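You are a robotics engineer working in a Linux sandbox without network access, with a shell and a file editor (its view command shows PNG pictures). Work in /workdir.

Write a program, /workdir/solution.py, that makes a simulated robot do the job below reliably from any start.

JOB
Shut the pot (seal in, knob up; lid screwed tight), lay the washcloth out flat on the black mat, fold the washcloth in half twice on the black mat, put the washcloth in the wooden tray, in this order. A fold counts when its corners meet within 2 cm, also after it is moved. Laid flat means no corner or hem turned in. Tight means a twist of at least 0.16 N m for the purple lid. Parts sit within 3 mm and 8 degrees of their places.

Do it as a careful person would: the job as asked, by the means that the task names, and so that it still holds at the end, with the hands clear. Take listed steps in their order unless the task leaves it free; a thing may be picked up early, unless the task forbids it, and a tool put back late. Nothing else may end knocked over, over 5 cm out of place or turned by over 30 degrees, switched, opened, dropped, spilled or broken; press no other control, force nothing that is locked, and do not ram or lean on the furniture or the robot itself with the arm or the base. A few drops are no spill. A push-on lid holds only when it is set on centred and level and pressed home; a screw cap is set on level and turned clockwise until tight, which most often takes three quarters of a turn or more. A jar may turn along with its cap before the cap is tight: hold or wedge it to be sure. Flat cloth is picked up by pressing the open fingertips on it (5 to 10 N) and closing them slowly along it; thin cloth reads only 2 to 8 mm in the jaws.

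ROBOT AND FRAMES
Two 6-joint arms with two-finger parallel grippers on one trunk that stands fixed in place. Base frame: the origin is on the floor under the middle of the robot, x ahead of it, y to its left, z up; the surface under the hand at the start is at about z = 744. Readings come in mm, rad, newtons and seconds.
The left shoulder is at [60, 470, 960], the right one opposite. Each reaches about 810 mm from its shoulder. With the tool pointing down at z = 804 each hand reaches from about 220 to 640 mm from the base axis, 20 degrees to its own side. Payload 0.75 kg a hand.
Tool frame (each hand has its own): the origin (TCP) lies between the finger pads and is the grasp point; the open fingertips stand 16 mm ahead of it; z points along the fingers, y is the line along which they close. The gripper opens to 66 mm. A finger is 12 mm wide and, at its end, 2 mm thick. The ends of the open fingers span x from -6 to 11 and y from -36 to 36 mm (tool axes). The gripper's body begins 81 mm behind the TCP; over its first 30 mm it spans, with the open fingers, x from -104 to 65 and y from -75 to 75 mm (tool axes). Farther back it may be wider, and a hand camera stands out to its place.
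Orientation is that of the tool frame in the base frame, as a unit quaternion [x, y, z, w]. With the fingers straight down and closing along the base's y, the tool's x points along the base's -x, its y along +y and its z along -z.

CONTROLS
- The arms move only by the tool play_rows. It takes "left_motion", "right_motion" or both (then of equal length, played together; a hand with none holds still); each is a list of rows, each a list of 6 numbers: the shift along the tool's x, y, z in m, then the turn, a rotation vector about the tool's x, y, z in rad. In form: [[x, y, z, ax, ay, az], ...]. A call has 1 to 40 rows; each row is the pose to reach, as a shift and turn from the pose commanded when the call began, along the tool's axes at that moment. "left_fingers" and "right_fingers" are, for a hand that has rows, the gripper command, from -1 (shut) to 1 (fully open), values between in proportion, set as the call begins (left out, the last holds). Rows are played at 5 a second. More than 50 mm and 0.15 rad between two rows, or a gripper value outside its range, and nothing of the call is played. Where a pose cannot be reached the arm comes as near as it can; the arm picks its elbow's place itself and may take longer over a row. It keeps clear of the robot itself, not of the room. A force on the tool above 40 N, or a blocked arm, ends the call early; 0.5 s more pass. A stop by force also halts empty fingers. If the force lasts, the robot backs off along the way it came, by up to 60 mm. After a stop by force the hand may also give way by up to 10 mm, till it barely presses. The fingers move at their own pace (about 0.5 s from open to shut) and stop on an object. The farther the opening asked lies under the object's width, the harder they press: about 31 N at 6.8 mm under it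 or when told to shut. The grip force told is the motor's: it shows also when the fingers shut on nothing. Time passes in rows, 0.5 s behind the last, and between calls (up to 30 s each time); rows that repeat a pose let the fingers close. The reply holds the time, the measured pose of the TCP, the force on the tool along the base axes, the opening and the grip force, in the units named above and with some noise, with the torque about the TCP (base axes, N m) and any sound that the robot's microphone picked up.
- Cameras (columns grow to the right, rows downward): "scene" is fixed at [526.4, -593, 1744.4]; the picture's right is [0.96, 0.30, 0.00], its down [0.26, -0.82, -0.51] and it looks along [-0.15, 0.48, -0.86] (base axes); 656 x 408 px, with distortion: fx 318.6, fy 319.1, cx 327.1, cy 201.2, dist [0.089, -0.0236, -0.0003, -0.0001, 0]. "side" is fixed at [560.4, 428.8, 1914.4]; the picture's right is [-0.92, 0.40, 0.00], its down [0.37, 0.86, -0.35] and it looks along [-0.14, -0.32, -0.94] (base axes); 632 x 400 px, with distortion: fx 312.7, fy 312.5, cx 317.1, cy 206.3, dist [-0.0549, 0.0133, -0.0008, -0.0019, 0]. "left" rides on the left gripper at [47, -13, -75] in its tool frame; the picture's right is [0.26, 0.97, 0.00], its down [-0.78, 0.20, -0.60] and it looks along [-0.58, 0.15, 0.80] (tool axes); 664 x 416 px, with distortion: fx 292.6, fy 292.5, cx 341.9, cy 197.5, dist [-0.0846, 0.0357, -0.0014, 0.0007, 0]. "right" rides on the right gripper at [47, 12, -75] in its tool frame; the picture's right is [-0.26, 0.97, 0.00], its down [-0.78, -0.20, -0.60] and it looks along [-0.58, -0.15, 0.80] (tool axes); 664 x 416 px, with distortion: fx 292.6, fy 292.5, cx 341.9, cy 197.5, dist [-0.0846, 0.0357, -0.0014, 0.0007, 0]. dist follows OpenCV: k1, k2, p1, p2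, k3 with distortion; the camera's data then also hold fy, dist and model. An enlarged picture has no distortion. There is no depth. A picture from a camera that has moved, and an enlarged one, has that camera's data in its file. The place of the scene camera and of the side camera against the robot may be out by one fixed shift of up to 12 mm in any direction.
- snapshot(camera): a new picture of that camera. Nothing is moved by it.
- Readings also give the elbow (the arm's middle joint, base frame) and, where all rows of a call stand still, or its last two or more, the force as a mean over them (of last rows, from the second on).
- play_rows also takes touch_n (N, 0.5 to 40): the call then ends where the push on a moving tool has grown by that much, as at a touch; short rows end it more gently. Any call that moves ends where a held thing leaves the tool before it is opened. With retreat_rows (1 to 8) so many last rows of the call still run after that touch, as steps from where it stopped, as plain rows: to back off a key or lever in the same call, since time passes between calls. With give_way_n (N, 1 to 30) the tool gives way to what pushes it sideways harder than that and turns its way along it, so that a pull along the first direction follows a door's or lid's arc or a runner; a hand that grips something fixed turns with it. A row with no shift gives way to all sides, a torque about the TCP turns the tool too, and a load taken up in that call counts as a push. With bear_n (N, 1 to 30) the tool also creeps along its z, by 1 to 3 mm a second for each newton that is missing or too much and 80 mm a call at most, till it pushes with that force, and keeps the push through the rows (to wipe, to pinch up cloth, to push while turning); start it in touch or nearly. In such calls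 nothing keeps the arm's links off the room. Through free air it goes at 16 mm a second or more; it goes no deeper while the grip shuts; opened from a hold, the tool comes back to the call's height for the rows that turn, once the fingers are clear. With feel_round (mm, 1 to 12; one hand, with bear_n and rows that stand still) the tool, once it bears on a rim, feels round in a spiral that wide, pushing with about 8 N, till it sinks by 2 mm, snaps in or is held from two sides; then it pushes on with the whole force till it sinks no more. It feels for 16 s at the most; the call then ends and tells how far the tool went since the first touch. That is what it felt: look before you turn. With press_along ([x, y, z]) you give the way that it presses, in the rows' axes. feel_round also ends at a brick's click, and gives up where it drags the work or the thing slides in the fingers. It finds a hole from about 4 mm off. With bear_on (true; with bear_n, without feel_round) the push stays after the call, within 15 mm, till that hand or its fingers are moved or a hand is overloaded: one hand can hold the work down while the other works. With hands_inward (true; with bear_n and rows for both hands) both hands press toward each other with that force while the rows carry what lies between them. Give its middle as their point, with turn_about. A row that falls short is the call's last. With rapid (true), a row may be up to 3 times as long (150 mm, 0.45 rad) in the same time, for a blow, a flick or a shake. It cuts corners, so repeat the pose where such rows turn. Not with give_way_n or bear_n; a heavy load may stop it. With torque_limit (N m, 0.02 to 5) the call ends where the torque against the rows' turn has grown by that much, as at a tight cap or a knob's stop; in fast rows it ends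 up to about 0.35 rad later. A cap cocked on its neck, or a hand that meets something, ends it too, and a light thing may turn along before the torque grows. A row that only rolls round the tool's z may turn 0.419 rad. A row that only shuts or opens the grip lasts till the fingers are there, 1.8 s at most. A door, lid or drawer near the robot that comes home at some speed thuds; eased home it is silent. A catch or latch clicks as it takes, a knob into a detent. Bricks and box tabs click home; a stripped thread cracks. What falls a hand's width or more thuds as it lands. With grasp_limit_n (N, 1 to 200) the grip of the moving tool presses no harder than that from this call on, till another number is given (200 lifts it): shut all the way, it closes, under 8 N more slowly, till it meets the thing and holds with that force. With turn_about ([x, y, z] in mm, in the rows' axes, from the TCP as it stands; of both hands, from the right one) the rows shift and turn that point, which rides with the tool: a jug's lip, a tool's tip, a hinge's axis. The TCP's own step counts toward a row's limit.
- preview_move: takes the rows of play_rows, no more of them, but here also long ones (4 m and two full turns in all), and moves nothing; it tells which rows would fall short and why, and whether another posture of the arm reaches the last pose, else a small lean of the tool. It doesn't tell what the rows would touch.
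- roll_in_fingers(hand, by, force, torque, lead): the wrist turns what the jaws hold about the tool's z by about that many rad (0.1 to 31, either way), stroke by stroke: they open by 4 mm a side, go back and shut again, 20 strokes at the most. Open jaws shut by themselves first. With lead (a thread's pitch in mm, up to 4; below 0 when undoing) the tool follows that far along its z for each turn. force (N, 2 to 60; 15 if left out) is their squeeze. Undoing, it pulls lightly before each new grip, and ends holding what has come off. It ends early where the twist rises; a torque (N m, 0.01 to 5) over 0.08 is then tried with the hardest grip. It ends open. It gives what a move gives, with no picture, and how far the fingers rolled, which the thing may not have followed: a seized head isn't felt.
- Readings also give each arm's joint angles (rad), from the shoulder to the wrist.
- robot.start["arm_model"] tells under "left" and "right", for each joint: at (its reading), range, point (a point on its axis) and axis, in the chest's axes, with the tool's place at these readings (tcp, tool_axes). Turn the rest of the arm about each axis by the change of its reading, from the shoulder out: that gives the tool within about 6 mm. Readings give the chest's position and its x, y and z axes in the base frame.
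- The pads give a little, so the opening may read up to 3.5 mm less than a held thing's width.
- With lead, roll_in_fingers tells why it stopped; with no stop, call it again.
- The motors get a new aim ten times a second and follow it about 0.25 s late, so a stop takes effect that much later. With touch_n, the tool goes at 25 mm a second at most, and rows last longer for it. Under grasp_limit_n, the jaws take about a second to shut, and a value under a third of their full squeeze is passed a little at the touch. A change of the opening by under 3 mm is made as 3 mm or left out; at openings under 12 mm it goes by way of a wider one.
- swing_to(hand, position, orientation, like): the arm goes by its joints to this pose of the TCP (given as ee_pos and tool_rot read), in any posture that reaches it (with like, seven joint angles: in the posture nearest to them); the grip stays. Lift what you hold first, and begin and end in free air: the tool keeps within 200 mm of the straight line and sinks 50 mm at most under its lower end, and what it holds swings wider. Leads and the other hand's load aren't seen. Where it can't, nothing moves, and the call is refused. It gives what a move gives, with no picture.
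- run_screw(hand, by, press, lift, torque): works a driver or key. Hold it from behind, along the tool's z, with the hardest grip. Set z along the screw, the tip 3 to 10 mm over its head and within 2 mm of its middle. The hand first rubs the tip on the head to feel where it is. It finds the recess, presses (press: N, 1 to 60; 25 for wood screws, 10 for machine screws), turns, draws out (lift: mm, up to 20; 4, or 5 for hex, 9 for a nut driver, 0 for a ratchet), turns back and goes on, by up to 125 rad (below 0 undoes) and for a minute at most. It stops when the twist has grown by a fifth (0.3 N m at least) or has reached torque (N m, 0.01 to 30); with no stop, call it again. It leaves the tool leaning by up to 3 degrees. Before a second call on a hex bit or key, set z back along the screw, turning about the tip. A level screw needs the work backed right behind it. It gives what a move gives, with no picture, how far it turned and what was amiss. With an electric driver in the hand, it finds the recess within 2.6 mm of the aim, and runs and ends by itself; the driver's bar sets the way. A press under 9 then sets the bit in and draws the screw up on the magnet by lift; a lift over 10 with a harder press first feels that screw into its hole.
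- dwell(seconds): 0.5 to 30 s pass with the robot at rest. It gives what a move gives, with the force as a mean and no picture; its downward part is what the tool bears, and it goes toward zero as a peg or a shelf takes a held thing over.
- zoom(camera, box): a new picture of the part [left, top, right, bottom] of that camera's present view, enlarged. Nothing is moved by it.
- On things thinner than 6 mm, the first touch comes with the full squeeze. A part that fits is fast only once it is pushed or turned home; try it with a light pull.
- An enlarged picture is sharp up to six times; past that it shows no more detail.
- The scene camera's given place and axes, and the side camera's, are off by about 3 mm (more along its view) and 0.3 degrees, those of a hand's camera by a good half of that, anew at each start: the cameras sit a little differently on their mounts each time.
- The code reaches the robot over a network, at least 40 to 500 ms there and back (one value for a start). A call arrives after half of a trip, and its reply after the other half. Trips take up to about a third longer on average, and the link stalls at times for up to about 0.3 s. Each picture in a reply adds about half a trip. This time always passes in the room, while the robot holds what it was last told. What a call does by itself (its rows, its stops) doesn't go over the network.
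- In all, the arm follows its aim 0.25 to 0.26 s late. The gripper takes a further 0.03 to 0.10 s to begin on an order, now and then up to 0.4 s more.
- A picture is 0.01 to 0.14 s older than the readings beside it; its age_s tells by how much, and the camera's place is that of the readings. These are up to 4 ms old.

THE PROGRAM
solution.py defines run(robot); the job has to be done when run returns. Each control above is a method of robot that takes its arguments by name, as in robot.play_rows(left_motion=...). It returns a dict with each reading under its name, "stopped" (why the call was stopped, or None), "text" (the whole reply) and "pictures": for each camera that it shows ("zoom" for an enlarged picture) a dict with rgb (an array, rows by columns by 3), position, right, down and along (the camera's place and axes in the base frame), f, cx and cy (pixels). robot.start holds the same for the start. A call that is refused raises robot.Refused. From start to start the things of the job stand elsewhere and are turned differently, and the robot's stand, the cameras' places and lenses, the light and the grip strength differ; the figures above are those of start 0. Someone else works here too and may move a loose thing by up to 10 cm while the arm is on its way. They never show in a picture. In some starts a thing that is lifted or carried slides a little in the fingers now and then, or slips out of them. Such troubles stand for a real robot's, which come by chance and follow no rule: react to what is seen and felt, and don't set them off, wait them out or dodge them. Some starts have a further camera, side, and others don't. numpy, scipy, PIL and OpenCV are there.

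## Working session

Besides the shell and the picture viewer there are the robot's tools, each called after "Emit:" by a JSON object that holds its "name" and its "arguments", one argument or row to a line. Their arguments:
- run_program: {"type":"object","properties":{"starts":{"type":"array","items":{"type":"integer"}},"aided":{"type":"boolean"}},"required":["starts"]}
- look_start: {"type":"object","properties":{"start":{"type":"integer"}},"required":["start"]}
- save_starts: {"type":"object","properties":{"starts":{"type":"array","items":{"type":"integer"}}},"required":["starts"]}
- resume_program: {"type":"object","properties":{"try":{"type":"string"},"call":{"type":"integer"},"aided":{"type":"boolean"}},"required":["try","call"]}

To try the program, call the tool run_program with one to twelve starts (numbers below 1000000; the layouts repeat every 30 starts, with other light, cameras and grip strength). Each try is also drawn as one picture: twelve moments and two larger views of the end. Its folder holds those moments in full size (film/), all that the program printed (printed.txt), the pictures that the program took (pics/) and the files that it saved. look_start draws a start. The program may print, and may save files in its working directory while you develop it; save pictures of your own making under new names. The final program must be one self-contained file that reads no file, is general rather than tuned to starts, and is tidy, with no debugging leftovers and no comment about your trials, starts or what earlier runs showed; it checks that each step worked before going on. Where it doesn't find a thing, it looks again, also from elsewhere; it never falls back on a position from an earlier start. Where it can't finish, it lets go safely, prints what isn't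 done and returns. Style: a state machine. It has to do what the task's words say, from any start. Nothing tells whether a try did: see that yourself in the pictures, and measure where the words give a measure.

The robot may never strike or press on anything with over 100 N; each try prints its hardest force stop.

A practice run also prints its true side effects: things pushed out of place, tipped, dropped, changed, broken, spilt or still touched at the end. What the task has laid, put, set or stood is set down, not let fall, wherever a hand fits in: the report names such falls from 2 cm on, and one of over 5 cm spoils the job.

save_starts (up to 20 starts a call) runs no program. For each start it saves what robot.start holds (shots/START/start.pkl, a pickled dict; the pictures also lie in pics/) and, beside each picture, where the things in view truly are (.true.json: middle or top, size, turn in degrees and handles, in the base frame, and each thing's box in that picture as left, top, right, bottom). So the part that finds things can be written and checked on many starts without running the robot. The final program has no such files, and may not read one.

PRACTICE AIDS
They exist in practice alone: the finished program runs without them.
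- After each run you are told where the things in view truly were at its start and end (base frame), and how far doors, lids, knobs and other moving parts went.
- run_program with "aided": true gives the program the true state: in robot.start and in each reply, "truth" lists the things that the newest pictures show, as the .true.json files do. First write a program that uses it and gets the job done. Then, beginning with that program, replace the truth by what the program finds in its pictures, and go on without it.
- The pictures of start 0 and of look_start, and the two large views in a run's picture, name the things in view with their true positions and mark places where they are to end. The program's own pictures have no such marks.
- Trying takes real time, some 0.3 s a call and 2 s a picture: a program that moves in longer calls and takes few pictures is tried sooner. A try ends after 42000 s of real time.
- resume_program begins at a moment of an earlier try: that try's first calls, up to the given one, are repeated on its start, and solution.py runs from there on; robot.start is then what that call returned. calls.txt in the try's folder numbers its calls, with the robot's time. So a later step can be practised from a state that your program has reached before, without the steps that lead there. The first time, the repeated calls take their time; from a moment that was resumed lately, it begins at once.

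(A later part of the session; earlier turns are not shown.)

```bash
cd /workdir && cat src/10_geometry.py src/30_arm.py
```

```text
"""Shut the pot, spread the washcloth on the mat, fold it twice and lay it in the tray.

Lengths are in mm and angles in rad. Places are in the base frame as the scene camera
shows it; each arm is calibrated into that frame by looking at the mat.
"""
from copy import copy
from itertools import chain

import cv2
import numpy as np
from scipy.spatial.transform import Rotation

LEFT, RIGHT = "left", "right"
UP = np.array([0.0, 0.0, 1.0])

MAT_Z = 744.0
TABLE_Z = 740.0
MAT_HALF = np.array([210.0, 215.0])

FINGER_TIP = 16.0
FULL_OPENING = 66.0


class Trouble(Exception):
    """A step did not work."""


def unit(v):
    v = np.asarray(v, float)
    return v / (np.linalg.norm(v, axis=-1, keepdims=True) + 1e-12)


def length(v):
    return float(np.linalg.norm(v))


def turn(rotation_vector):
    return cv2.Rodrigues(np.asarray(rotation_vector, float))[0]


def rotation_vector(matrix):
    return Rotation.from_matrix(matrix).as_rotvec()


def heading(angle):
    return np.array([np.cos(angle), np.sin(angle)])


def bearing(v):
    return float(np.arctan2(v[1], v[0]))


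def across(v):
    return np.stack([-v[..., 1], v[..., 0]], axis=-1)


def wrap(angle, period=2 * np.pi):
    return (angle + period / 2) % period - period / 2


def at_height(xy, z):
    xy = np.asarray(xy, float)[..., :2]
    return np.concatenate([xy, np.broadcast_to(z, xy.shape[:-1])[..., None]], axis=-1)


def tool_axes(yaw, tilt=0.0, towards=None):
    """Fingers down, the camera looking along yaw; the tips then swung out by tilt."""
    towards = yaw if towards is None else towards
    swing = turn(tilt * np.array([np.sin(towards), -np.cos(towards), 0.0]))
    return swing @ turn(yaw * UP) @ np.diag([-1.0, 1.0, -1.0])


def tilt_of(axes):
    return float(np.arccos(np.clip(-axes[2, 2], -1, 1)))


def lowest_nip(tilt):
    """Where the fingertips meet the table, in the tool frame: at their lower corner if the hand leans."""
    return np.array([2.5 + 7 * min(tilt / 0.25, 1.0), 0.0, FINGER_TIP])


class Pose:
    def __init__(self, p, R):
        self.p = np.array(p, float)
        self.R = np.array(R, float)

    def __matmul__(self, other):
        return Pose(self.p + self.R @ other.p, self.R @ other.R)

    def inverse(self):
        return Pose(-self.R.T @ self.p, self.R.T)

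    def shifted(self, shift):
        return Pose(self.p + shift, self.R)

    def twisted(self, twist):
        """Turned about its own origin by twist[:3] and shifted by twist[3:], in base axes."""
        return Pose(self.p + twist[3:], turn(twist[:3]) @ self.R)

    def twist_to(self, other):
        return np.r_[rotation_vector(other.R @ self.R.T), other.p - self.p]

    @property
    def tip(self):
        return self.p + FINGER_TIP * self.R[:, 2]

    @staticmethod
    def with_tip(tip, R):
        return Pose(np.asarray(tip, float) - FINGER_TIP * R[:, 2], R)


class Arm:
    """One arm: its geometry, its calibration and the play that friction gives its joints."""

    PLAY = np.array([1.2, 10.5, 6.5, 0.8, 3.2, 2.4]) / 1000
    STIFFNESS = np.array([72, 265, 227, 47, 78, 12]) * 1000.0
    # Joint offsets, sag, shoulder shift, link lengths, and the camera mount's turn and shift.
    SPREAD = np.r_[0.02, 0.015, 0.015, 0.06, 0.06, 0.08, [0.008] * 3, 10, 10, 5, 2.5, 2.5, [0.005] * 3, [1.5] * 3]
    STRETCH = 575.0
    BODY = np.array([[x, y, z] for x, y in ((-104, -35), (-104, 35), (65, -40), (65, 40), (0, -75), (0, 75))
                     for z in (-81, -140)], float)

    def __init__(self, name, start):
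        model = start["arm_model"][name]
        points = np.array(model["point"], float)
        self.name = name
        self.side = 1.0 if name == LEFT else -1.0
        self.shoulder = np.array(start["chest position"]) + points[1]
        self.upper, self.fore = length(points[3] - points[1]), length(points[5] - points[3])
        self.hand = length(model["tcp"] - points[5])
        self.calibration = np.zeros(len(self.SPREAD))
        self.lag = np.zeros(6)
        self.strain = np.zeros(6)
        self.fingers = None
        self.walls = np.full(2, np.inf)
        self.read(start)
        self.mount = self.reading.inverse() @ Picture(start["pictures"][name]).pose

    def read(self, reply):
        rotation = Rotation.from_quat(reply[self.name + "_tool_rot"]).as_matrix()
        self.reading = Pose(reply[self.name + "_ee_pos"], rotation)
        self.opening = reply[self.name + "_opening"]
        self.force = np.array(reply.get(self.name + "_mean force", reply[self.name + "_force"]))
        self.moment = np.array(reply[self.name + "_moment"])

    @property
    def pose(self):
        return self.true_pose(self.reading)

    def wrist(self, pose):
        return pose.p - self.hand * pose.R[:, 2]

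    def joints(self, pose):
        """The six joint axes, and a point on each, with the tool at this pose."""
        wrist = self.wrist(pose)
        span = wrist - self.shoulder
        pitch = unit([-span[1], span[0], 0.0])
        distance = min(length(span), self.upper + self.fore - 1)
        bend = np.arccos((self.upper ** 2 + distance ** 2 - self.fore ** 2) / (2 * self.upper * distance))
        elbow = self.shoulder + self.upper * turn(-bend * pitch) @ unit(span)
        forearm = unit(wrist - elbow)
        axes = np.array([UP, pitch, pitch, forearm, unit(np.cross(forearm, pose.R[:, 2])), pose.R[:, 2]])
        return axes, np.array([self.shoulder, self.shoulder, elbow, wrist, wrist, wrist])

    def jacobian(self, pose):
        axes, points = self.joints(pose)
        return np.hstack([axes, np.cross(axes, pose.p - points)]).T

    def true_pose(self, reading, calibration=None, joints=None):
        x = self.calibration if calibration is None else calibration
        axes, points = joints or self.joints(reading)
        load = (points[3] + reading.p) / 2
        levers = (np.cross(load - points, -UP) * axes).sum(axis=1) / 400
        angles = x[:6] + np.array([0, x[6], x[7], x[8], x[8], 0]) * levers
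        p, R = reading.p, reading.R
        for axis, point, angle in zip(axes[::-1], points[::-1], angles[::-1]):
            joint = turn(axis * angle)
            p, R = point + joint @ (p - point), joint @ R
        return Pose(p + x[9:12] + x[12] * unit(points[2] - points[1]) + x[13] * axes[3], R)

    def reading_for(self, pose, rounds=3):
        reading = pose
        for _ in range(rounds):
            reading = reading @ self.true_pose(reading).inverse() @ pose
        return reading

    def true_mount(self, calibration=None):
        x = self.calibration if calibration is None else calibration
        return self.mount.twisted(x[14:20])

    def place_picture(self, picture):
        """Gives a picture from this hand its calibrated pose."""
        if not hasattr(picture, "reading"):
            picture.reading = picture.pose @ self.mount.inverse()
        picture.tool = self.true_pose(picture.reading)
        picture.pose = picture.tool @ self.true_mount()

    def calibrate(self, pictures, mat, reaches):
        """Fits the calibration to the mat's edges; returns how many edge points agree."""
        joints = [self.joints(picture.reading) for picture in pictures]
        for reach in reaches:
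            matches = [mat.match_edge(picture, reach) for picture in pictures]

            def misses(x):
                mount = self.true_mount(x)
                return np.concatenate([match.misses(self.true_pose(match.picture.reading, x, j) @ mount)
                                       for match, j in zip(matches, joints)])

            self.calibration = robust_fit(misses, self.SPREAD, self.calibration, max(1.5, reach / 8), rounds=3)
            for picture in pictures:
                self.place_picture(picture)
        errors = np.abs(misses(self.calibration))
        log("calibrate", self.name, len(errors), (errors < 1.5).sum(), np.median(errors).round(2), np.degrees(self.calibration[:9]), self.calibration[9:14], np.degrees(self.calibration[14:17]), self.calibration[17:])  # DEV
        return int((errors < 1.5).sum())

    def reaches(self, pose, stretch=STRETCH):
        body = pose.p + self.BODY @ pose.R.T
        if (length(self.wrist(pose) - self.shoulder) > stretch + 40
                or (body[:, :2] > self.walls - 8).any() or body[:, 2].min() < MAT_Z + 15):
            return False
        reading = self.reading_for(pose, 1)
        axes, points = self.joints(reading)
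        span = points[3] - self.shoulder
        roll = np.arccos(np.clip(axes[4] @ reading.R[:, 1], -1, 1))
        bend = np.arccos(axes[3] @ axes[5])
        return (length(span) < stretch and length(span[:2]) > 120
                and points[2, 2] - self.shoulder[2] > 0.185 * self.upper
                and 0.3 < bend < 2.05 and roll < 2.8 and axes[4] @ axes[1] > 0.3)

    def balls(self):
        """Centres and radii of balls that fill the arm as it stands."""
        pose = self.pose
        points = self.joints(pose)[1]
        chain = [(points[1], 70), (points[2], 65), (points[3], 60), (pose.p - 120 * pose.R[:, 2], 105),
                 (pose.p - 45 * pose.R[:, 2], 55), (pose.tip, 8 + self.opening / 2)]
        return [(a + (b - a) * t, r + (s - r) * t)
                for (a, r), (b, s) in zip(chain, chain[1:]) for t in np.linspace(0, 1, 8)]

    def azimuth(self, point):
        return bearing(np.asarray(point)[:2] - self.shoulder[:2])

    def roll(self, pose):
        """The hand's yaw, were it not leaning, from the arm's own heading."""
        upright = turn(tilt_of(pose.R) * unit(np.cross(pose.R[:, 2], -UP))) @ pose.R
        return wrap(bearing(-upright[:, 0]) - self.azimuth(pose.p))

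    def pushing(self, pose, force):
        """The pose to aim at for the soft joints to push with this force at the fingertips of pose."""
        jacobian = self.jacobian(pose)
        torques = jacobian.T @ np.r_[np.cross(pose.tip - pose.p, force), force]
        return pose.twisted(jacobian @ (torques / self.STIFFNESS))

    @property
    def aim(self):
        """Where the hand would be if it touched nothing."""
        return self.true_pose(self.reading.twisted(self.strain))

    @property
    def command(self):
        """What the motors were last told, as a reading."""
        free = self.reading.twisted(self.strain)
        return free.twisted(self.jacobian(free) @ self.lag)

    def rows(self, poses):
        """Rows that lead through these poses, with each joint's play taken up, and the play that is left."""
        previous, command = self.reading.twisted(self.strain), self.command
        lag, rows = self.lag, [np.zeros(6)]
        for pose in poses:
            reading = self.reading_for(pose)
            jacobian = self.jacobian(reading)
            change = np.linalg.lstsq(jacobian, previous.twist_to(reading), rcond=None)[0]
            lag = np.clip(lag + change * self.PLAY / 0.0006, -self.PLAY, self.PLAY)
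            row = command.inverse() @ reading.twisted(jacobian @ lag)
            spin = rotation_vector(row.R)
            spin += 2 * np.pi * unit(spin) * np.round((rows[-1][3:] - spin) @ unit(spin) / (2 * np.pi))
            step = np.r_[row.p / 1000, spin] - rows[-1]
            rows.append(rows[-1] + step / max(1, length(step[:3]) / 0.049, length(step[3:]) / 0.147))
            previous = reading
        return np.round(rows[1:], 5).tolist(), lag


class Rig:
    """The robot: calibrated moves and pictures."""

    def __init__(self, robot):
        self.robot = robot
        self.left, self.right = Arm(LEFT, robot.start), Arm(RIGHT, robot.start)
        self.arms = (self.left, self.right)
        self.first = {name: Picture(data) for name, data in robot.start["pictures"].items()}
        self.fixed = {name: picture.pose for name, picture in self.first.items() if name not in (LEFT, RIGHT)}
        self.reply = robot.start

    def other(self, arm):
        return self.right if arm is self.left else self.left

    def call(self, control, **arguments):
        try:
            self.reply = getattr(self.robot, control)(**arguments)
        except self.robot.Refused as refusal:
            raise Trouble(f"{control} was refused: {refusal}") from refusal
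        note_reply(control, arguments, self.reply)  # DEV
        if LEFT + "_ee_pos" in self.reply:
            for arm in self.arms:
                arm.read(self.reply)
        return self.reply

    def play(self, paths, openings=None, touching=False, **options):
        """Plays a pose a row for each arm in paths; returns why it stopped early, if it did."""
        count = max(len(path) for path in paths.values())
        for first in range(0, count, 40):
            arguments, lags, ends = dict(options), {}, {}
            for arm, path in paths.items():
                poses = (path + path[-1:] * (count - len(path)))[first:first + 40]
                arguments[arm.name + "_motion"], lags[arm] = arm.rows(poses)
                ends[arm] = arm.reading_for(poses[-1])
                if openings and arm in openings:
                    arguments[arm.name + "_fingers"] = float(np.clip(2 * openings[arm] / FULL_OPENING - 1, -1, 1))
            reply = self.call("play_rows", **arguments)
            stopped = reply["stopped"] or next((key for key in reply if "out of reach" in key), None)
            for arm in paths:
                note_lag(arm, lags[arm], ends[arm], paths[arm], touching or stopped)  # DEV
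                if not stopped:
                    arm.lag, arm.strain = lags[arm], touching * arm.reading.twist_to(ends[arm])
                elif "row's line" in stopped:
                    arm.lag = lags[arm]
                else:
                    arm.lag, arm.strain = np.zeros(6), np.zeros(6)
            if stopped:
                return stopped
        return None

    def move(self, goals, speed=170.0, rest=0, **options):
        """Leads each arm in straight legs through its goal or list of goals, all in step."""
        legs = {arm: [arm.aim] + (goal if isinstance(goal, list) else [goal]) for arm, goal in goals.items()}
        count = max(len(stops) for stops in legs.values())
        paths = {arm: [] for arm in goals}
        for k in range(1, count):
            starts = {arm: stops[min(k - 1, len(stops) - 1)] for arm, stops in legs.items()}
            twists = {arm: starts[arm].twist_to(stops[min(k, len(stops) - 1)]) for arm, stops in legs.items()}
            rows = max(max(length(t[3:]) / (speed / 5), length(t[:3]) / 0.12) for t in twists.values())
            rows = max(1, int(np.ceil(rows)))
            for arm in goals:
                paths[arm] += [starts[arm].twisted(twists[arm] * i / rows) for i in range(1, rows + 1)]
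        return self.play({arm: path + path[-1:] * rest for arm, path in paths.items()}, **options)

    def settle(self, arm, pose, tolerance=1.2, **options):
        """Moves the hand to pose and corrects what it falls short by."""
        for _ in range(3):
            stopped = self.move({arm: pose}, rest=2, **options)
            log("   settle", arm.pose.twist_to(pose)[3:], np.degrees(arm.pose.twist_to(pose)[:3]))  # DEV
            if stopped or length(arm.pose.p - pose.p) < tolerance:
                break
        return stopped

    def press(self, arm, pose, force):
        """Presses down on what the hand meets at pose, till about that force is read."""
        asked = 0.4 * force
        for _ in range(6):
            stopped = self.move({arm: arm.pushing(pose, -asked * UP)}, speed=40, rest=2, touching=True)
            log("   press", asked, arm.force, pose.twist_to(arm.pose)[3:])  # DEV
            if stopped or force - arm.force[2] < 2.0:
                break
            asked += 0.55 * (force - arm.force[2])
        return stopped

    def ease(self, arms):
        """Takes the push off without moving the hands."""
        motions = {}
        for arm in arms:
            row = arm.command.inverse() @ arm.reading
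            whole = np.r_[row.p / 1000, rotation_vector(row.R)]
            motions[arm.name + "_motion"] = [(whole * share).tolist() for share in (0.25, 0.5, 0.75, 1.0)]
            arm.lag, arm.strain = np.zeros(6), np.zeros(6)
        self.call("play_rows", **motions)

    def shut(self, arms, force=200, rows=3):
        """Shuts the fingers where they stand."""
        aims = {arm: arm.reading.twisted(arm.strain) for arm in arms}
        self.still(arms, rows, {arm: 0 for arm in arms}, grasp_limit_n=force)
        for arm in arms:
            arm.strain = arm.reading.twist_to(aims[arm])

    def still(self, arms, rows=1, openings=None, **options):
        """Rows that stand still, to work the fingers or to bear on something."""
        for arm in arms:
            options[arm.name + "_motion"] = [[0.0] * 6] * rows
            if openings and arm in openings:
                options[arm.name + "_fingers"] = float(np.clip(2 * openings[arm] / FULL_OPENING - 1, -1, 1))
        return self.call("play_rows", **options)["stopped"]

    def look(self, camera, box=None):
        """A picture, enlarged if a box is given, with its calibrated pose."""
        if box is None:
            data = self.call("snapshot", camera=camera)["pictures"][camera]
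        else:
            data = self.call("zoom", camera=camera, box=[int(round(v)) for v in box])["pictures"]["zoom"]
        picture = Picture(data, self.first[camera].table_colour)
        if camera in self.fixed:
            picture.pose = self.fixed[camera]
        else:
            getattr(self, camera).place_picture(picture)
        self.mark_hidden(camera, picture)
        note_picture(camera, picture)  # DEV
        return picture

    def mark_hidden(self, camera, picture):
        """Marks the pixels in which the robot itself shows."""
        picture.hidden = np.zeros(picture.rgb.shape[:2], np.float32)
        for arm in self.arms:
            if arm.name != camera:
                for centre, radius in arm.balls():
                    depth = (centre - picture.pose.p) @ picture.pose.R[:, 2]
                    if depth > radius:
                        pixel = picture.project(centre).astype(int).tolist()
                        cv2.circle(picture.hidden, pixel, int(picture.focal[0] * radius / depth), 1.0, -1)
            elif arm.fingers is not None:
                pixels = np.indices(picture.size).T
                whole = self.first[camera].project(picture.pose.p + picture.rays(pixels), picture.pose)
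                picture.hidden = np.fmax(picture.hidden, picture.sample(whole, arm.fingers))

    def look_at(self, camera, points):
        """The part of a camera's view that holds these points, enlarged."""
        first = self.first[camera]
        if camera in self.fixed:
            pose = self.fixed[camera]
        else:
            pose = getattr(self, camera).pose @ getattr(self, camera).true_mount()
        pixels = np.clip(first.project(points, pose), 0, first.size)
        low, high = pixels.min(axis=0), pixels.max(axis=0)
        if (high - low).min() < 12:
            return self.look(camera)
        return self.look(camera, np.r_[low, high])
```

```bash
cd /workdir && cat src/70_hand.py src/75_cloth.py
```

```text
def stance(nip, z, yaw, lean=(0.0, 0.0)):
    """Where a hand's nip is, over the mat; which way its camera looks; which way, and how far, its fingers point out."""
    return np.r_[nip[:2], z, yaw, lean]


class Pinch:
    """A planned pinch. A scoop has one fingertip on the cloth and the other beside its edge, which it slips under."""

    def __init__(self, landing, opening, inward=None, draw=(0.0, 0.0)):
        self.stance, self.opening, self.inward, self.draw = landing, opening, inward, at_height(draw, 0.0)
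        self.nip = lowest_nip(abs(landing[4:] @ heading(landing[3])))


class Hand:
    """An arm that pinches and carries cloth, led by stances."""

    # The inner fingertip lands this far inside the hem: any deeper, and the hem is pinched double and stays creased.
    SCOOP_DEPTH, SCOOP_MARGIN, SCOOP_DRAW = 19.0, 6.5, 7.0

    def __init__(self, arm):
        self.arm = arm
        self.stance = None
        self.pinch = None
        self.nip = lowest_nip(0.0)

    @property
    def place(self):
        pose = self.arm.pose
        return pose.p + pose.R @ self.nip

    @property
    def holds(self):
        return self.pinch is not None and self.arm.opening > 0.3

    @staticmethod
    def exact_pose(at, nip):
        axes = tool_axes(at[3], length(at[4:]), bearing(at[4:]))
        return Pose(at[:3] + MAT_Z * UP - axes @ nip, axes)

    def pose(self, at):
        """The stance's pose, leaning out or back and at last drawn in as reach demands."""
        outward = heading(self.arm.azimuth(at))
        for drawn in np.arange(0, 200, 8):
            for lean in sorted(np.arange(-0.6, 1.55 - at[4:] @ outward, 0.03), key=abs):
                pose = self.exact_pose(at + np.r_[-drawn * outward, 0, 0, lean * outward], self.nip)
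                if self.arm.reaches(pose, self.arm.STRETCH - 5):
                    return pose
        raise Trouble(f"the {self.arm.name} hand cannot carry the cloth there")

    def level_stance(self, place, z, yaws, freedom, least_tilt=0.0, roll=np.zeros(2)):
        """The stance with both fingertips level at place but for roll, near one of these yaws; None if out of reach."""
        choices = []
        for yaw in yaws:
            yaw = self.arm.azimuth(place) + wrap(yaw - self.arm.azimuth(place))
            for change in np.arange(-freedom, freedom + 0.01, 0.1):
                for tilt in np.arange(least_tilt, 0.9, 0.05):
                    side = across(heading(yaw + change))
                    choice = stance(place, z, yaw + change, tilt * heading(yaw + change) + (roll @ side) * side)
                    if self.arm.reaches(self.exact_pose(choice, lowest_nip(tilt)), self.arm.STRETCH + 15):
                        cost = tilt ** 2 + 2 * change ** 2 + 0.02 * abs(yaw - self.arm.azimuth(place))
                        choices.append((cost, len(choices), choice))
                        break
        return min(choices)[2] if choices else None

    def plan_scoop(self, spot, floor=0.0, thickness=1.5, ways=(-1, 1), freedom=0.3, least_tilt=0.0, depth=None):
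        """Shuts across this spot of the cloth's outline, with the outer fingertip rolled down to the floor."""
        depth = depth or self.SCOOP_DEPTH
        opening, inward = depth + self.SCOOP_MARGIN, spot.inward
        middle = spot.place + (depth - opening / 2) * inward
        yaws = [bearing(inward) + way * np.pi / 2 for way in ways]
        landing = self.level_stance(middle, floor + 0.5 + thickness / 2, yaws, freedom, least_tilt,
                                    thickness / opening * inward)
        if landing is None:
            return None
        inner = across(heading(landing[3]))
        inner *= np.sign(inner @ inward)
        return Pinch(landing, opening, inward, self.SCOOP_DRAW * inner)

    def plan_straddle(self, corner, depth):
        """Shuts across the corner from the floor on both sides of it, and so takes all of its layers."""
        landing = self.level_stance(corner.place + depth * corner.inward, 0.5, [bearing(-corner.inward)], 0.3)
        return None if landing is None else Pinch(landing, FULL_OPENING, corner.inward)


class Hem:
    """A hem that both hands hold by its scooped corners.

    Its axis is the bearing from the right hand to the left. A hand's flip tells how far the cloth has swung
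    over under it: SAME_FACE as it was scooped, HANGING, or TURNED_OVER."""

    SAME_FACE, HANGING, TURNED_OVER = -1.0, 0.0, 1.0

    def __init__(self, corners, ways, width):
        """ways: for each hand, which way this hem ran from its corner when that was scooped."""
        self.width = width
        self.sides, self.yaws, self.twists = {}, {}, {}
        for hand, way in ways.items():
            side = self.sides[hand] = np.sign(across(way) @ corners[hand].inward)
            self.yaws[hand] = hand.pinch.stance[3] - bearing(hand.pinch.inward) + side * np.pi / 2
            self.twists[hand] = side * min(np.arcsin(np.clip(unit(way) @ hand.pinch.inward, -1, 1)), 1.1)

    def stances(self, middle, z, axis, flips=HANGING):
        found = {}
        for hand, twist in self.twists.items():
            hanging = wrap(self.yaws[hand] + axis + (hand.arm.side + 1) * np.pi / 2)
            flip = flips[hand] if isinstance(flips, dict) else flips
            found[hand] = stance(middle + hand.arm.side * self.width / 2 * heading(axis), z, hanging + flip * twist)
        return found

    def trailing(self):
        """The flips with which the cloth lies to the right of the axis."""
        return {hand: self.SAME_FACE if side == hand.arm.side else self.TURNED_OVER
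                for hand, side in self.sides.items()}


class Hands:
    """What both hands do with cloth."""

    PRESS, GRIP, LOOSE = 6.0, 30.0, 26.0

    def __init__(self, rig):
        self.rig = rig
        self.left, self.right = self.both = Hand(rig.left), Hand(rig.right)

    def hover(self, pinches):
        """Brings each open hand over the place of its pinch, a little back so that its camera sees that."""
        if None in pinches.values():
            raise Trouble("the cloth is out of reach")
        paths = {}
        for hand, pinch in pinches.items():
            back = at_height(-30 * heading(pinch.stance[3]), 70.0)
            above = within_reach(hand.arm, hand.exact_pose(pinch.stance, pinch.nip).shifted(back))
            paths[hand.arm] = [halfway(hand.arm, hand.arm.pose, above), above]
        if self.rig.move(paths, openings={arm: FULL_OPENING for arm in paths}, rest=2):
            raise Trouble("the hand did not get to the cloth")

    def land(self, pinches):
        """Presses the open fingertips down for each hand's pinch, all at once."""
        if None in pinches.values():
            raise Trouble("the cloth is out of reach")
        approach, landing = {}, {}
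        for hand, pinch in pinches.items():
            arm, goal = hand.arm, hand.exact_pose(pinch.stance, pinch.nip)
            pressed = arm.pushing(goal, -self.PRESS * UP)
            approach[arm] = [goal.shifted(30 * UP), arm.pushing(goal, 12 * UP), arm.pushing(goal, 5 * UP)]
            landing[arm] = [arm.pushing(goal, 2 * UP), goal, pressed, pressed.shifted(pinch.draw)]
        if (self.rig.move(approach, openings={hand.arm: pinch.opening for hand, pinch in pinches.items()}, rest=1)
                or self.rig.move(landing, speed=30, rest=1, touching=True)):
            raise Trouble("the hand did not get to the cloth")

    def pinch(self, pinches):
        """Lands the fingertips and shuts them."""
        self.land(pinches)
        for hand, pinch in pinches.items():
            hand.pinch, hand.nip = pinch, pinch.nip
            log("  landed", hand.arm.name, pinch.stance[:3], "off", hand.place - pinch.stance[:3] - MAT_Z * UP, "yaw", np.degrees(pinch.stance[3]), "lean", np.degrees(pinch.stance[4:]), "roll", np.degrees(hand.arm.pose.R[:2, 2] @ pinch.inward), hand.arm.force)  # DEV
        self.rig.shut([hand.arm for hand in pinches], self.GRIP)
        for hand, pinch in pinches.items():
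            hand.stance = np.r_[hand.place - MAT_Z * UP, pinch.stance[3:]]
            log("  shut", hand.arm.name, hand.arm.opening, "moved", hand.stance[:3] - pinch.stance[:3], "roll", np.degrees(hand.arm.pose.R[:2, 2] @ pinch.inward), hand.arm.force)  # DEV
        peek(self.rig, [hand.arm for hand in pinches])  # DEV

    def carry(self, stops, speed=150.0, rest=1):
        """Leads the hands, in step, through the stops; each stop gives their stances."""
        hands = list(stops[0])
        goals = {hand.arm: [] for hand in hands}
        for stop in stops:
            changes = np.array([stop[hand] - hand.stance for hand in hands])
            steps = int(max(np.abs(changes[:, :3]).max() / 60, np.abs(changes[:, 3:]).max() / 0.4)) + 1
            for hand in hands:
                goals[hand.arm] += [hand.pose(s) for s in np.linspace(hand.stance, stop[hand], steps + 1)[1:]]
                hand.stance = stop[hand]
        stopped = self.rig.move(goals, speed=speed, rest=rest)
        for hand in hands: log("  carried", hand.arm.name, hand.arm.opening, hand.place - MAT_Z * UP, "off", hand.place - hand.stance[:3] - MAT_Z * UP, "yaw", np.degrees(hand.stance[3]), "tilt", np.degrees(tilt_of(hand.arm.pose.R)))  # DEV
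        if stopped or not all(hand.holds for hand in hands):
            raise Trouble("the cloth slipped or the hand was stopped")

    def raised(self, hands, by):
        return {hand: hand.stance + [0, 0, by, 0, 0, 0] for hand in hands}

    def release(self, hands, opening=40.0):
        """Opens the fingers and lifts them off the cloth."""
        arms = [hand.arm for hand in hands]
        self.rig.still(arms, 2, {arm: opening for arm in arms})
        for hand in hands:
            hand.pinch = None
        self.rig.move({arm: within_reach(arm, arm.pose.shifted(60 * UP)) for arm in arms}, speed=80)

    def lay_corners(self, outwards, z, far=20):
        """Lets the scooped corners go and brushes each over, across the fingers and outwards, at this height."""
        rel(self.rig, 'held')  # DEV
        self.rig.still([hand.arm for hand in outwards], 2, {hand.arm: self.LOOSE for hand in outwards})
        rel(self.rig, 'opened')  # DEV
        paths = {}
        for hand, outward in outwards.items():
            hand.pinch = None
            way = across(heading(hand.stance[3]))
            way *= np.sign(way @ outward)
            low = z + abs(hand.arm.pose.R[2, 1]) * self.LOOSE / 2
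            paths[hand.arm] = [hand.pose(np.r_[hand.stance[:2] + distance * way, height, hand.stance[3:]])
                               for distance, height in ((4, low), (far, low), (far + 4, low + 60))]
        self.rig.move(paths, speed=70)
        rel(self.rig, 'brushed')  # DEV

    def brush(self, hand, stances):
        """Leads the shut fingers through these stances."""
        hand.nip = Pinch(stances[0], 0).nip
        self.rig.move({hand.arm: [hand.pose(at) for at in stances]}, speed=70, openings={hand.arm: 0}, touching=True)

    def set_down(self, mat):
        """Lowers whatever is still held, and lets go."""
        hands = [hand for hand in self.both if hand.pinch is not None]
        lower = {hand: stance(mat.place(np.clip(mat.local(hand.place), -MAT_HALF, MAT_HALF)), 25, hand.stance[3])
                 for hand in hands if hand.holds and hand.place[2] > MAT_Z + 45}
        if lower:
            self.rig.move({hand.arm: hand.pose(at) for hand, at in lower.items()}, speed=120)
        if hands:
            self.release(hands)


F = dict(left1=1, inset1=10, hem2=22, thick2=2.5, d2=19, inset2=14, z2=11, bz2=11, far2=20,
         arc2=((0.03, 25), (0.2, 85), (0.45, 112), (0.7, 85), (0.88, 42), (0.96, 22)))


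class ClothWork:
    """Spreads, folds and stows the cloth."""

    LEFTWARDS = np.pi / 2
    # How far the hands are from the tail of a cloth that they pull taut before folding it, and how high.
    PULL_SPAN, PULL_Z = 241.0, 110.0
    # Heights over the shares of the way across a fold.
    HIGH_ARC = ((0.35, 135), (0.6, 115), (0.82, 72), (0.95, 35))
    FOLD_Y = 40.0

    def __init__(self, rig, mat, pot):
        self.rig, self.mat, self.pot = rig, mat, pot
        self.hands = Hands(rig)
        self.left, self.right = self.hands.both
        self.lead, self.helper = self.hands.both
        self.view = self.sheet = self.hem = self.tail = self.tail_place = self.tray = None
        self.hanging = 0.0
        self.tried = []

    def see(self, cameras, centre, half, z=CLOTH_Z):
        """The cloth round centre, as these cameras show it from where they are."""
        plan = Plan(centre, half, 1.0 if np.max(half) < 160 else 1.5)
        box = at_height(plan.xy[::10, ::10].reshape(-1, 2), z)
        view = ClothView(plan, [self.rig.look_at(camera, box) for camera in cameras], z)
        log_cloth(self.rig)  # DEV
        return view

    def watch(self, hands, centre, half, z=CLOTH_Z):
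        """The cloth round centre, seen from above by these hands and by the scene camera."""
        arms = [hand.arm for hand in hands]
        self.rig.move({arm: [lifted(arm, 860), halfway(arm, lifted(arm, 860), watch_pose(arm, centre)),
                             watch_pose(arm, centre)] for arm in arms},
                      speed=200, rest=2, openings={arm: FULL_OPENING for arm in arms})
        view = self.see([arm.name for arm in arms] + ["scene"], centre, half, z)
        if not view.found:
            raise Trouble("the cloth is not where it was")
        return view

    def locate(self):
        """Where the cloth lies, roughly."""
        park(self.rig)
        scene = self.rig.look("scene")
        self.mat = find_mat(scene) or self.mat
        plan = Plan(self.mat.place([30, 0]), [280, 620], 3)
        view = ClothView(plan, [scene])
        for arm, side in ((self.rig.left, 380), (self.rig.right, -380), (self.rig.left, 0)):
            if not view.found:
                self.rig.move({arm: watch_pose(arm, self.mat.place([0, side]))}, speed=200, rest=2)
                view = ClothView(plan, [self.rig.look(arm.name)])
        if not view.found:
            raise Trouble("the cloth was not found")
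        return view.middle

    def look(self, centre=None, half=260):
        centre = self.locate() if centre is None else centre
        hands = [hand for hand in self.hands.both if hand.arm.side * centre[1] > -200]
        self.view = self.watch(hands, centre, half)
        self.sheet = Sheet(self.view)

    def floor(self, spot):
        """The height of what the cloth lies on at this spot, over the mat's."""
        if self.tray is not None and (np.abs(self.tray.local(spot.place)) < TRAY_HALF).all():
            return TRAY_FLOOR_Z - MAT_Z
        on_mat = any(self.mat.holds(spot.place + depth * spot.inward, -3) for depth in (-8, Hand.SCOOP_DEPTH))
        return 0.0 if on_mat else TABLE_Z - MAT_Z

    def scoop_plan(self, **options):
        return lambda hand, spot: hand.plan_scoop(spot, self.floor(spot), **options)

    def take(self, spots, plan, z=CLOTH_Z):
< truncated lines 295-315 >
..., []
        for corner in view.true_corners:
            for way, run in zip((1, -1), corner.hems):
                if run >= 54:
                    distance = min(run - 12, 78)
                    choices.append((400 + 50 * corner.score + distance, Edge(corner.view, corner.index + way * distance // 2)))
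        for index in range(0, len(view.outline), 8):
            beside = view.along(index, np.arange(-24, 25, 4))
            if view.clear[index] and all(length(corner.place - beside[6]) > 50 for corner in view.corners):
                choices.append((length(beside[6] - view.middle) - 12 * fit_line(beside)[2], Edge(view, index)))
        return [edge for _, edge in sorted(choices, key=lambda choice: -choice[0])
                if length(edge.place - self.pot[:2]) > 75 and all(length(edge.place - p) > 25 for p in self.tried[-3:])]

    def pick_up(self):
        """Takes the cloth by an edge, with the hand that leans least for it, and lifts it clear."""
        plan = self.scoop_plan(freedom=0.4)
        for edge in self.edges():
            pinches = {hand: plan(hand, edge) for hand in self.hands.both}
            leans = {hand: length(pinch.stance[4:]) for hand, pinch in pinches.items() if pinch is not None}
            if leans:
                break
        else:
            raise Trouble("the cloth is out of reach")
        self.tried.append(edge.place)
        self.lead, self.helper = self.hands.both[::1 if min(leans, key=leans.get) is self.left else -1]
        park(self.rig, [self.helper.arm])
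        self.take({self.lead: edge}, plan)
        self.hands.carry([self.hands.raised([self.lead], 60),
                          {self.lead: stance(self.view.middle, 400, self.lead.stance[3])}], 180)

    def trail(self):
        """Lets the cloth hang and drags it over the mat, so that its lowest corner trails flat before the other hand.

        Returns whether it hung long enough to be stretched between that corner and the hand."""
        hand, eye, side = self.lead, self.helper.arm, self.lead.arm.side
        x, y = self.mat.centre
        place = np.array([x - 110, y / 2 + side * 60])
        self.hands.carry([{hand: stance(place, 450, hand.arm.azimuth(place))}], 180)
        self.rig.move({eye: aim_pose(eye, eye.shoulder + [230, side * 40, -10], hand.place - 260 * UP)}, speed=200, rest=2)
        self.hanging = hanging = hanging_length(self.rig.look(eye.name), hand.place)
        log("HANG", hand.arm.name, self.hanging, hang_truth(self.rig, hand.place))  # DEV
        if hanging < 120:
            raise Trouble("the cloth does not hang from the hand")
        park(self.rig, [eye])
        self.tail_place = np.array([np.clip(x - 140, 350, 420), np.clip(-side * 60, y - 110, y + 110)])
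        way = heading(side * np.arcsin(min((170 + side * (y - self.tail_place[1])) / 360, 0.7)))

        def dragged(distance, z):
            return {hand: stance(self.tail_place + distance * way, z, hand.stance[3])}

        self.hands.carry([dragged(-130, hanging + 30)], 180, rest=3)
        self.hands.carry([dragged(10, hanging - 45), dragged(hanging - 50, 90), dragged(hanging - 10, 20)])
        return hanging > 305

    def stretch(self):
        """Takes the trailing corner too and drags the cloth sideways on, so that a neighbouring corner trails."""
        head, hands = self.lead.place[:2], self.hands
        view = self.watch([self.helper], 0.8 * self.tail_place + 0.2 * head, 190)
        ends = [corner for corner in view.true_corners + view.corners
                if length(corner.place - head) > np.linalg.norm(view.outline - head, axis=1).max() - 20]
        if not ends:
            raise Trouble("no corner trails")
        plan = self.scoop_plan(ways=(-self.lead.arm.side,), freedom=0.4)
        self.tail = self.take({self.helper: ends[0]}, plan)[self.helper]
        span = self.left.stance[:2] - self.right.stance[:2]
        width, turned = max(length(span), self.hanging - 20), self.LEFTWARDS - bearing(span)
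        yaws = {hand: hand.stance[3] + turned for hand in hands.both}
        x, y = np.clip(self.mat.centre[0] - 220, 265, 330), self.mat.centre[1] - 5

        def dragged(distance, z):
            return {hand: stance([x + distance, y + hand.arm.side * width / 2], z, yaw) for hand, yaw in yaws.items()}

        hands.carry([hands.raised(yaws, 180), dragged(0, 280)], rest=4)
        hands.carry([dragged(120, 185), dragged(300, 70), dragged(340, 20)])
        hands.release([self.lead])

    def take_neighbour(self):
        """Takes the corner that now trails; the stripes tell which hem joins it to the one that is held."""
        held, side = self.helper.place[:2], self.lead.arm.side
        view = self.watch([self.lead], held + [-170, side * 150], 200)
        corners = [corner for corner in view.true_corners + view.corners
                   if 220 < length(corner.place - held) < 310 and (corner.legs @ unit(held - corner.place)).max() > 0.85]
        if not corners:
            raise Trouble("no second corner trails")
        corner = min(corners, key=lambda corner: corner.place[0] - 60 * corner.score)
        corner = self.take({self.lead: corner}, self.scoop_plan(ways=(-side,), freedom=0.4))[self.lead]
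        leg = corner.leg_towards(held)
        tail_leg = self.tail.striped if leg == corner.striped else 1 - self.tail.striped
        self.hem = Hem({self.lead: corner.legs[leg], self.helper: self.tail.legs[tail_leg]})

    def take_hem(self):
        """Takes two neighbouring corners of a cloth that lies nearly open; False if there are none within reach."""
        def plan(hand, corner):
            way = -np.sign(across(hand.arm.side * (b.place - a.place)) @ corner.inward)
            return hand.plan_scoop(corner, self.floor(corner), ways=(way,))

        corners = [corner for corner in self.view.true_corners if corner.gap < 8]
        pairs = [(a, b) for a in corners for b in corners
                 if 235 < length(a.place - b.place) < CLOTH_SIDE + 15 and a.place[1] > b.place[1] + 100]
        for a, b in sorted(pairs, key=lambda pair: pair[0].place[0] + pair[1].place[0]):
            if plan(self.left, a) is not None and plan(self.right, b) is not None:
                self.take({self.left: a, self.right: b}, plan)
                self.hem = Hem({self.left: b.place - a.place, self.right: a.place - b.place})
                return True
        return False

    @property
    def flat_place(self):
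        """Where the middle of the open cloth is to lie: on the mat, and within both hands' reach for the folds."""
        return np.maximum(self.mat.centre - [37, 55], [478, -25])

    def lay(self):
        """Lets the cloth hang by its hem and draws it flat over the mat, towards the robot."""
        hem, (x, y) = self.hem, self.flat_place
        near = x - CLOTH_SIDE / 2 + Hand.SCOOP_DEPTH
        far = min(near + 370, 745)

        def at(x, z, swings=Hem.HANGING):
            return hem.stances(np.array([x, y]), z, self.LEFTWARDS, swings)

        self.hands.carry([self.hands.raised(self.hands.both, 120), at(x, 310), at(far, 320)], rest=5)
        show_hands(self.rig, "hem", 200)  # DEV
        self.hands.carry([at(far - 10, 280), at(far - 80, 235), at(near + 50, 55, hem.trailing()),
                          at(near, 8, hem.trailing())], 130)
        self.hands.lay_corners({hand: unit([-1, hand.arm.side]) for hand in self.hands.both}, 5)
        self.look(self.flat_place, 210)

    @property
    def lies_open(self):
        """Whether the cloth lies open on the mat, square to the robot, but for the tips of its corners."""
        return (self.sheet.measures(CLOTH_SIDE, CLOTH_SIDE, 16, 12, 24) and abs(self.sheet.turn) < 0.25
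                and all(self.mat.holds(place, -3) for place in self.sheet.places)
                and length(self.sheet.middle - self.flat_place) < 60)

    def raised_tips(self):
        return [corner for corner in self.sheet.corners if corner.gap > 8]

    def iron(self):
        """Brushes the raised tips of the corners over and presses them flat."""
        for corner in self.raised_tips():
            hand = self.left if corner.place[1] > self.sheet.middle[1] else self.right
            yaws = [bearing(corner.inward), bearing(-corner.inward)]
            tip = hand.level_stance(corner.place + 12 * corner.inward, 1.5, yaws, 1.0)
            if tip is not None:
                inner, middle = (tip + np.r_[depth * corner.inward, 0, 0, 0, 0] for depth in (50, 20))
                self.hands.hover({hand: Pinch(tip, 0)})
                self.hands.brush(hand, [np.r_[at[:2], z, at[3:]] for at, z in ((inner, 50), (inner, 5), (tip, 5))])
                for at in (tip, middle):
                    self.hands.land({hand: Pinch(at, 0)})
                self.hands.release([hand], 0)
        self.look(self.sheet.middle, 210)

    def swing_over(self, ends, arc, speed):
        starts = {hand: hand.stance for hand in ends}
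        stops = [{hand: starts[hand] + share * (ends[hand] - starts[hand]) for hand in ends} for share, _ in arc]
        for stop, (_, z) in zip(stops, arc):
            for at in stop.values():
                at[2] = z
        self.hands.carry(stops + [ends], speed, rest=2)

    def fold_once(self):
        """Takes the near hem beside its corners, pulls the cloth taut towards the robot and lays it on the far hem."""
        def plan(hand, corner):
            return hand.plan_scoop(corner.beside(corner.leg_along([0, -hand.arm.side])), ways=(-hand.arm.side,))

        hands, left, right = self.hands, self.left, self.right
        rel(self.rig, 'flat')  # DEV
        corners = self.take({left: self.sheet.near_left, right: self.sheet.near_right}, plan)
        span = left.stance[:2] - right.stance[:2]
        hem = Hem(corners, {left: -span, right: span}, length(span))
        left_inset = (corners[left].place - left.stance[:2]) @ unit(span)
        tail = np.array([max(self.mat.centre[0] - 55, 470), self.FOLD_Y])
        hands.carry([hands.raised(corners, 25), hem.stances(tail - [self.PULL_SPAN, 0], self.PULL_Z, self.LEFTWARDS)],
                    100, rest=2)
        view = self.see(["scene"], tail - [30, 0], [110, 220])
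        if not view.found:
            raise Trouble("the cloth is not where it was")
        ends = [SheetCorner(view, [1, side]).place for side in (1, -1)]
        log("  tail", ends, [corner_error(self.rig, end) for end in ends], "left inset", left_inset)  # DEV
        if abs(length(ends[0] - ends[1]) - CLOTH_SIDE) > 20:
            raise Trouble("the far hem does not lie straight")
        axis = bearing(ends[0] - ends[1])
        ahead = heading(axis - np.pi / 2)
        middle = ends[0] - (left_inset + hem.width / 2 + F['left1']) * heading(axis) - F['inset1'] * ahead
        self.swing_over(hem.stances(middle, 8, axis), self.HIGH_ARC, 110)
        hands.lay_corners({left: ahead, right: ahead}, 7)
        self.look(middle - CLOTH_SIDE / 4 * ahead, [140, 210])
        shots(self.rig, 'fold1', ends)  # DEV
        if not self.sheet.measures(CLOTH_SIDE / 2, CLOTH_SIDE, 16, 18, 20):
            raise Trouble("the first fold is not neat")

    def fold_twice(self):
        """Takes both layers of the left end, by the open corner and by the folded one, and lays them on the right end.

        The right hand, nearer the robot, leans back so that the hands have room side by side."""
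        def plan(hand, corner):
            if hand is right:
                return hand.plan_scoop(corner, thickness=2.2, ways=(1,), least_tilt=0.5, depth=24.5)
            return hand.plan_scoop(corner.beside(corner.leg_along([-1, 0]), F['hem2']), thickness=F['thick2'], ways=(1,), depth=F['d2'])

        sheet, hands, left, right = self.sheet, self.hands, self.left, self.right
        corners = self.take({left: sheet.far_left, right: sheet.near_left}, plan, CLOTH_Z + 2)
        span = left.stance[:2] - right.stance[:2]
        hem = Hem(corners, {left: -span, right: span}, length(span))
        far_inset = (corners[left].place - left.stance[:2]) @ unit(sheet.far_left.place - sheet.near_left.place)
        tail, axis = sheet.far_right.place, bearing(sheet.far_right.place - sheet.far_left.place) + np.pi / 2
        ahead = heading(axis - np.pi / 2)
        middle = tail - (far_inset + hem.width / 2) * heading(axis) - F['inset2'] * ahead
        ends = hem.stances(middle, F['z2'], axis, {left: Hem.HANGING, right: 0.65 * Hem.TURNED_OVER})
        ends[right][4:] = 0.65 * heading(0.1)
        log("  tail", tail, corner_error(self.rig, tail), "far inset", far_inset); rel(self.rig, 'shut')  # DEV
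        self.swing_over(ends, F['arc2'], 100)
        hands.lay_corners({left: ahead, right: ahead}, F['bz2'], F['far2'])
        self.look(tail + CLOTH_SIDE / np.sqrt(8) * sheet.far_right.inward, 140)
        shots(self.rig, 'fold2', [tail, tail - 140 * heading(axis)])  # DEV
        if not self.lies_folded:
            raise Trouble("the second fold is not neat")

    @property
    def lies_folded(self):
        return self.sheet.measures(CLOTH_SIDE / 2, CLOTH_SIDE / 2, 22, 22, 20)

    def find_tray(self):
        pictures = [self.rig.look("scene")]
        if self.right.pinch is None:
            arm = self.rig.right
            self.rig.move({arm: watch_pose(arm, self.mat.place([20, -380]))}, speed=200, rest=2)
            pictures.append(self.rig.look(arm.name))
        return find_tray(pictures, self.mat)

    def stow(self):
        """Takes all four layers by their open corner and draws the folded cloth into the tray."""
        hand, hands = self.right, self.hands
        park(self.rig, [self.rig.left])
        self.tray = self.find_tray()
        if self.tray is None:
            raise Trouble("the tray was not found")
        self.take({hand: self.sheet.far_right}, lambda hand, corner: hand.plan_straddle(corner, 21), CLOTH_Z + 4)
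        first = hand.stance
        hands.carry([hands.raised([hand], 30)], 60)
        hands.carry([{hand: first + [-15, 15, 110, 0, 0, 0]}, {hand: first + [-40, 40, 225, 0, 0, 0]}], 130)
        tray = self.find_tray()
        if tray is not None and length(tray.centre - self.tray.centre) > 20:
            self.tray = tray
        yaw = wrap(self.tray.yaw, np.pi / 2) - np.pi / 4

        def at(distance, z):
            return {hand: stance(self.tray.centre + distance * heading(yaw), z, yaw)}

        hands.carry([at(-130, 245), at(-125, 200)], 130, rest=3)
        hands.carry([at(-70, 165), at(10, 95), at(70, 35), at(85, 8)], 90, rest=2)
        hands.release([hand])

    def check_stowed(self):
        self.view = self.watch([self.right], self.tray.centre, 190, TRAY_FLOOR_Z + 4)
        self.sheet = Sheet(self.view)
        self.tray = self.find_tray() or self.tray
        if not (np.abs(self.tray.local(self.sheet.places)) < TRAY_HALF + 8).all():
            raise Trouble("the cloth does not lie within the tray")
        if not self.lies_folded:
            raise Trouble("the folds have come apart")
```

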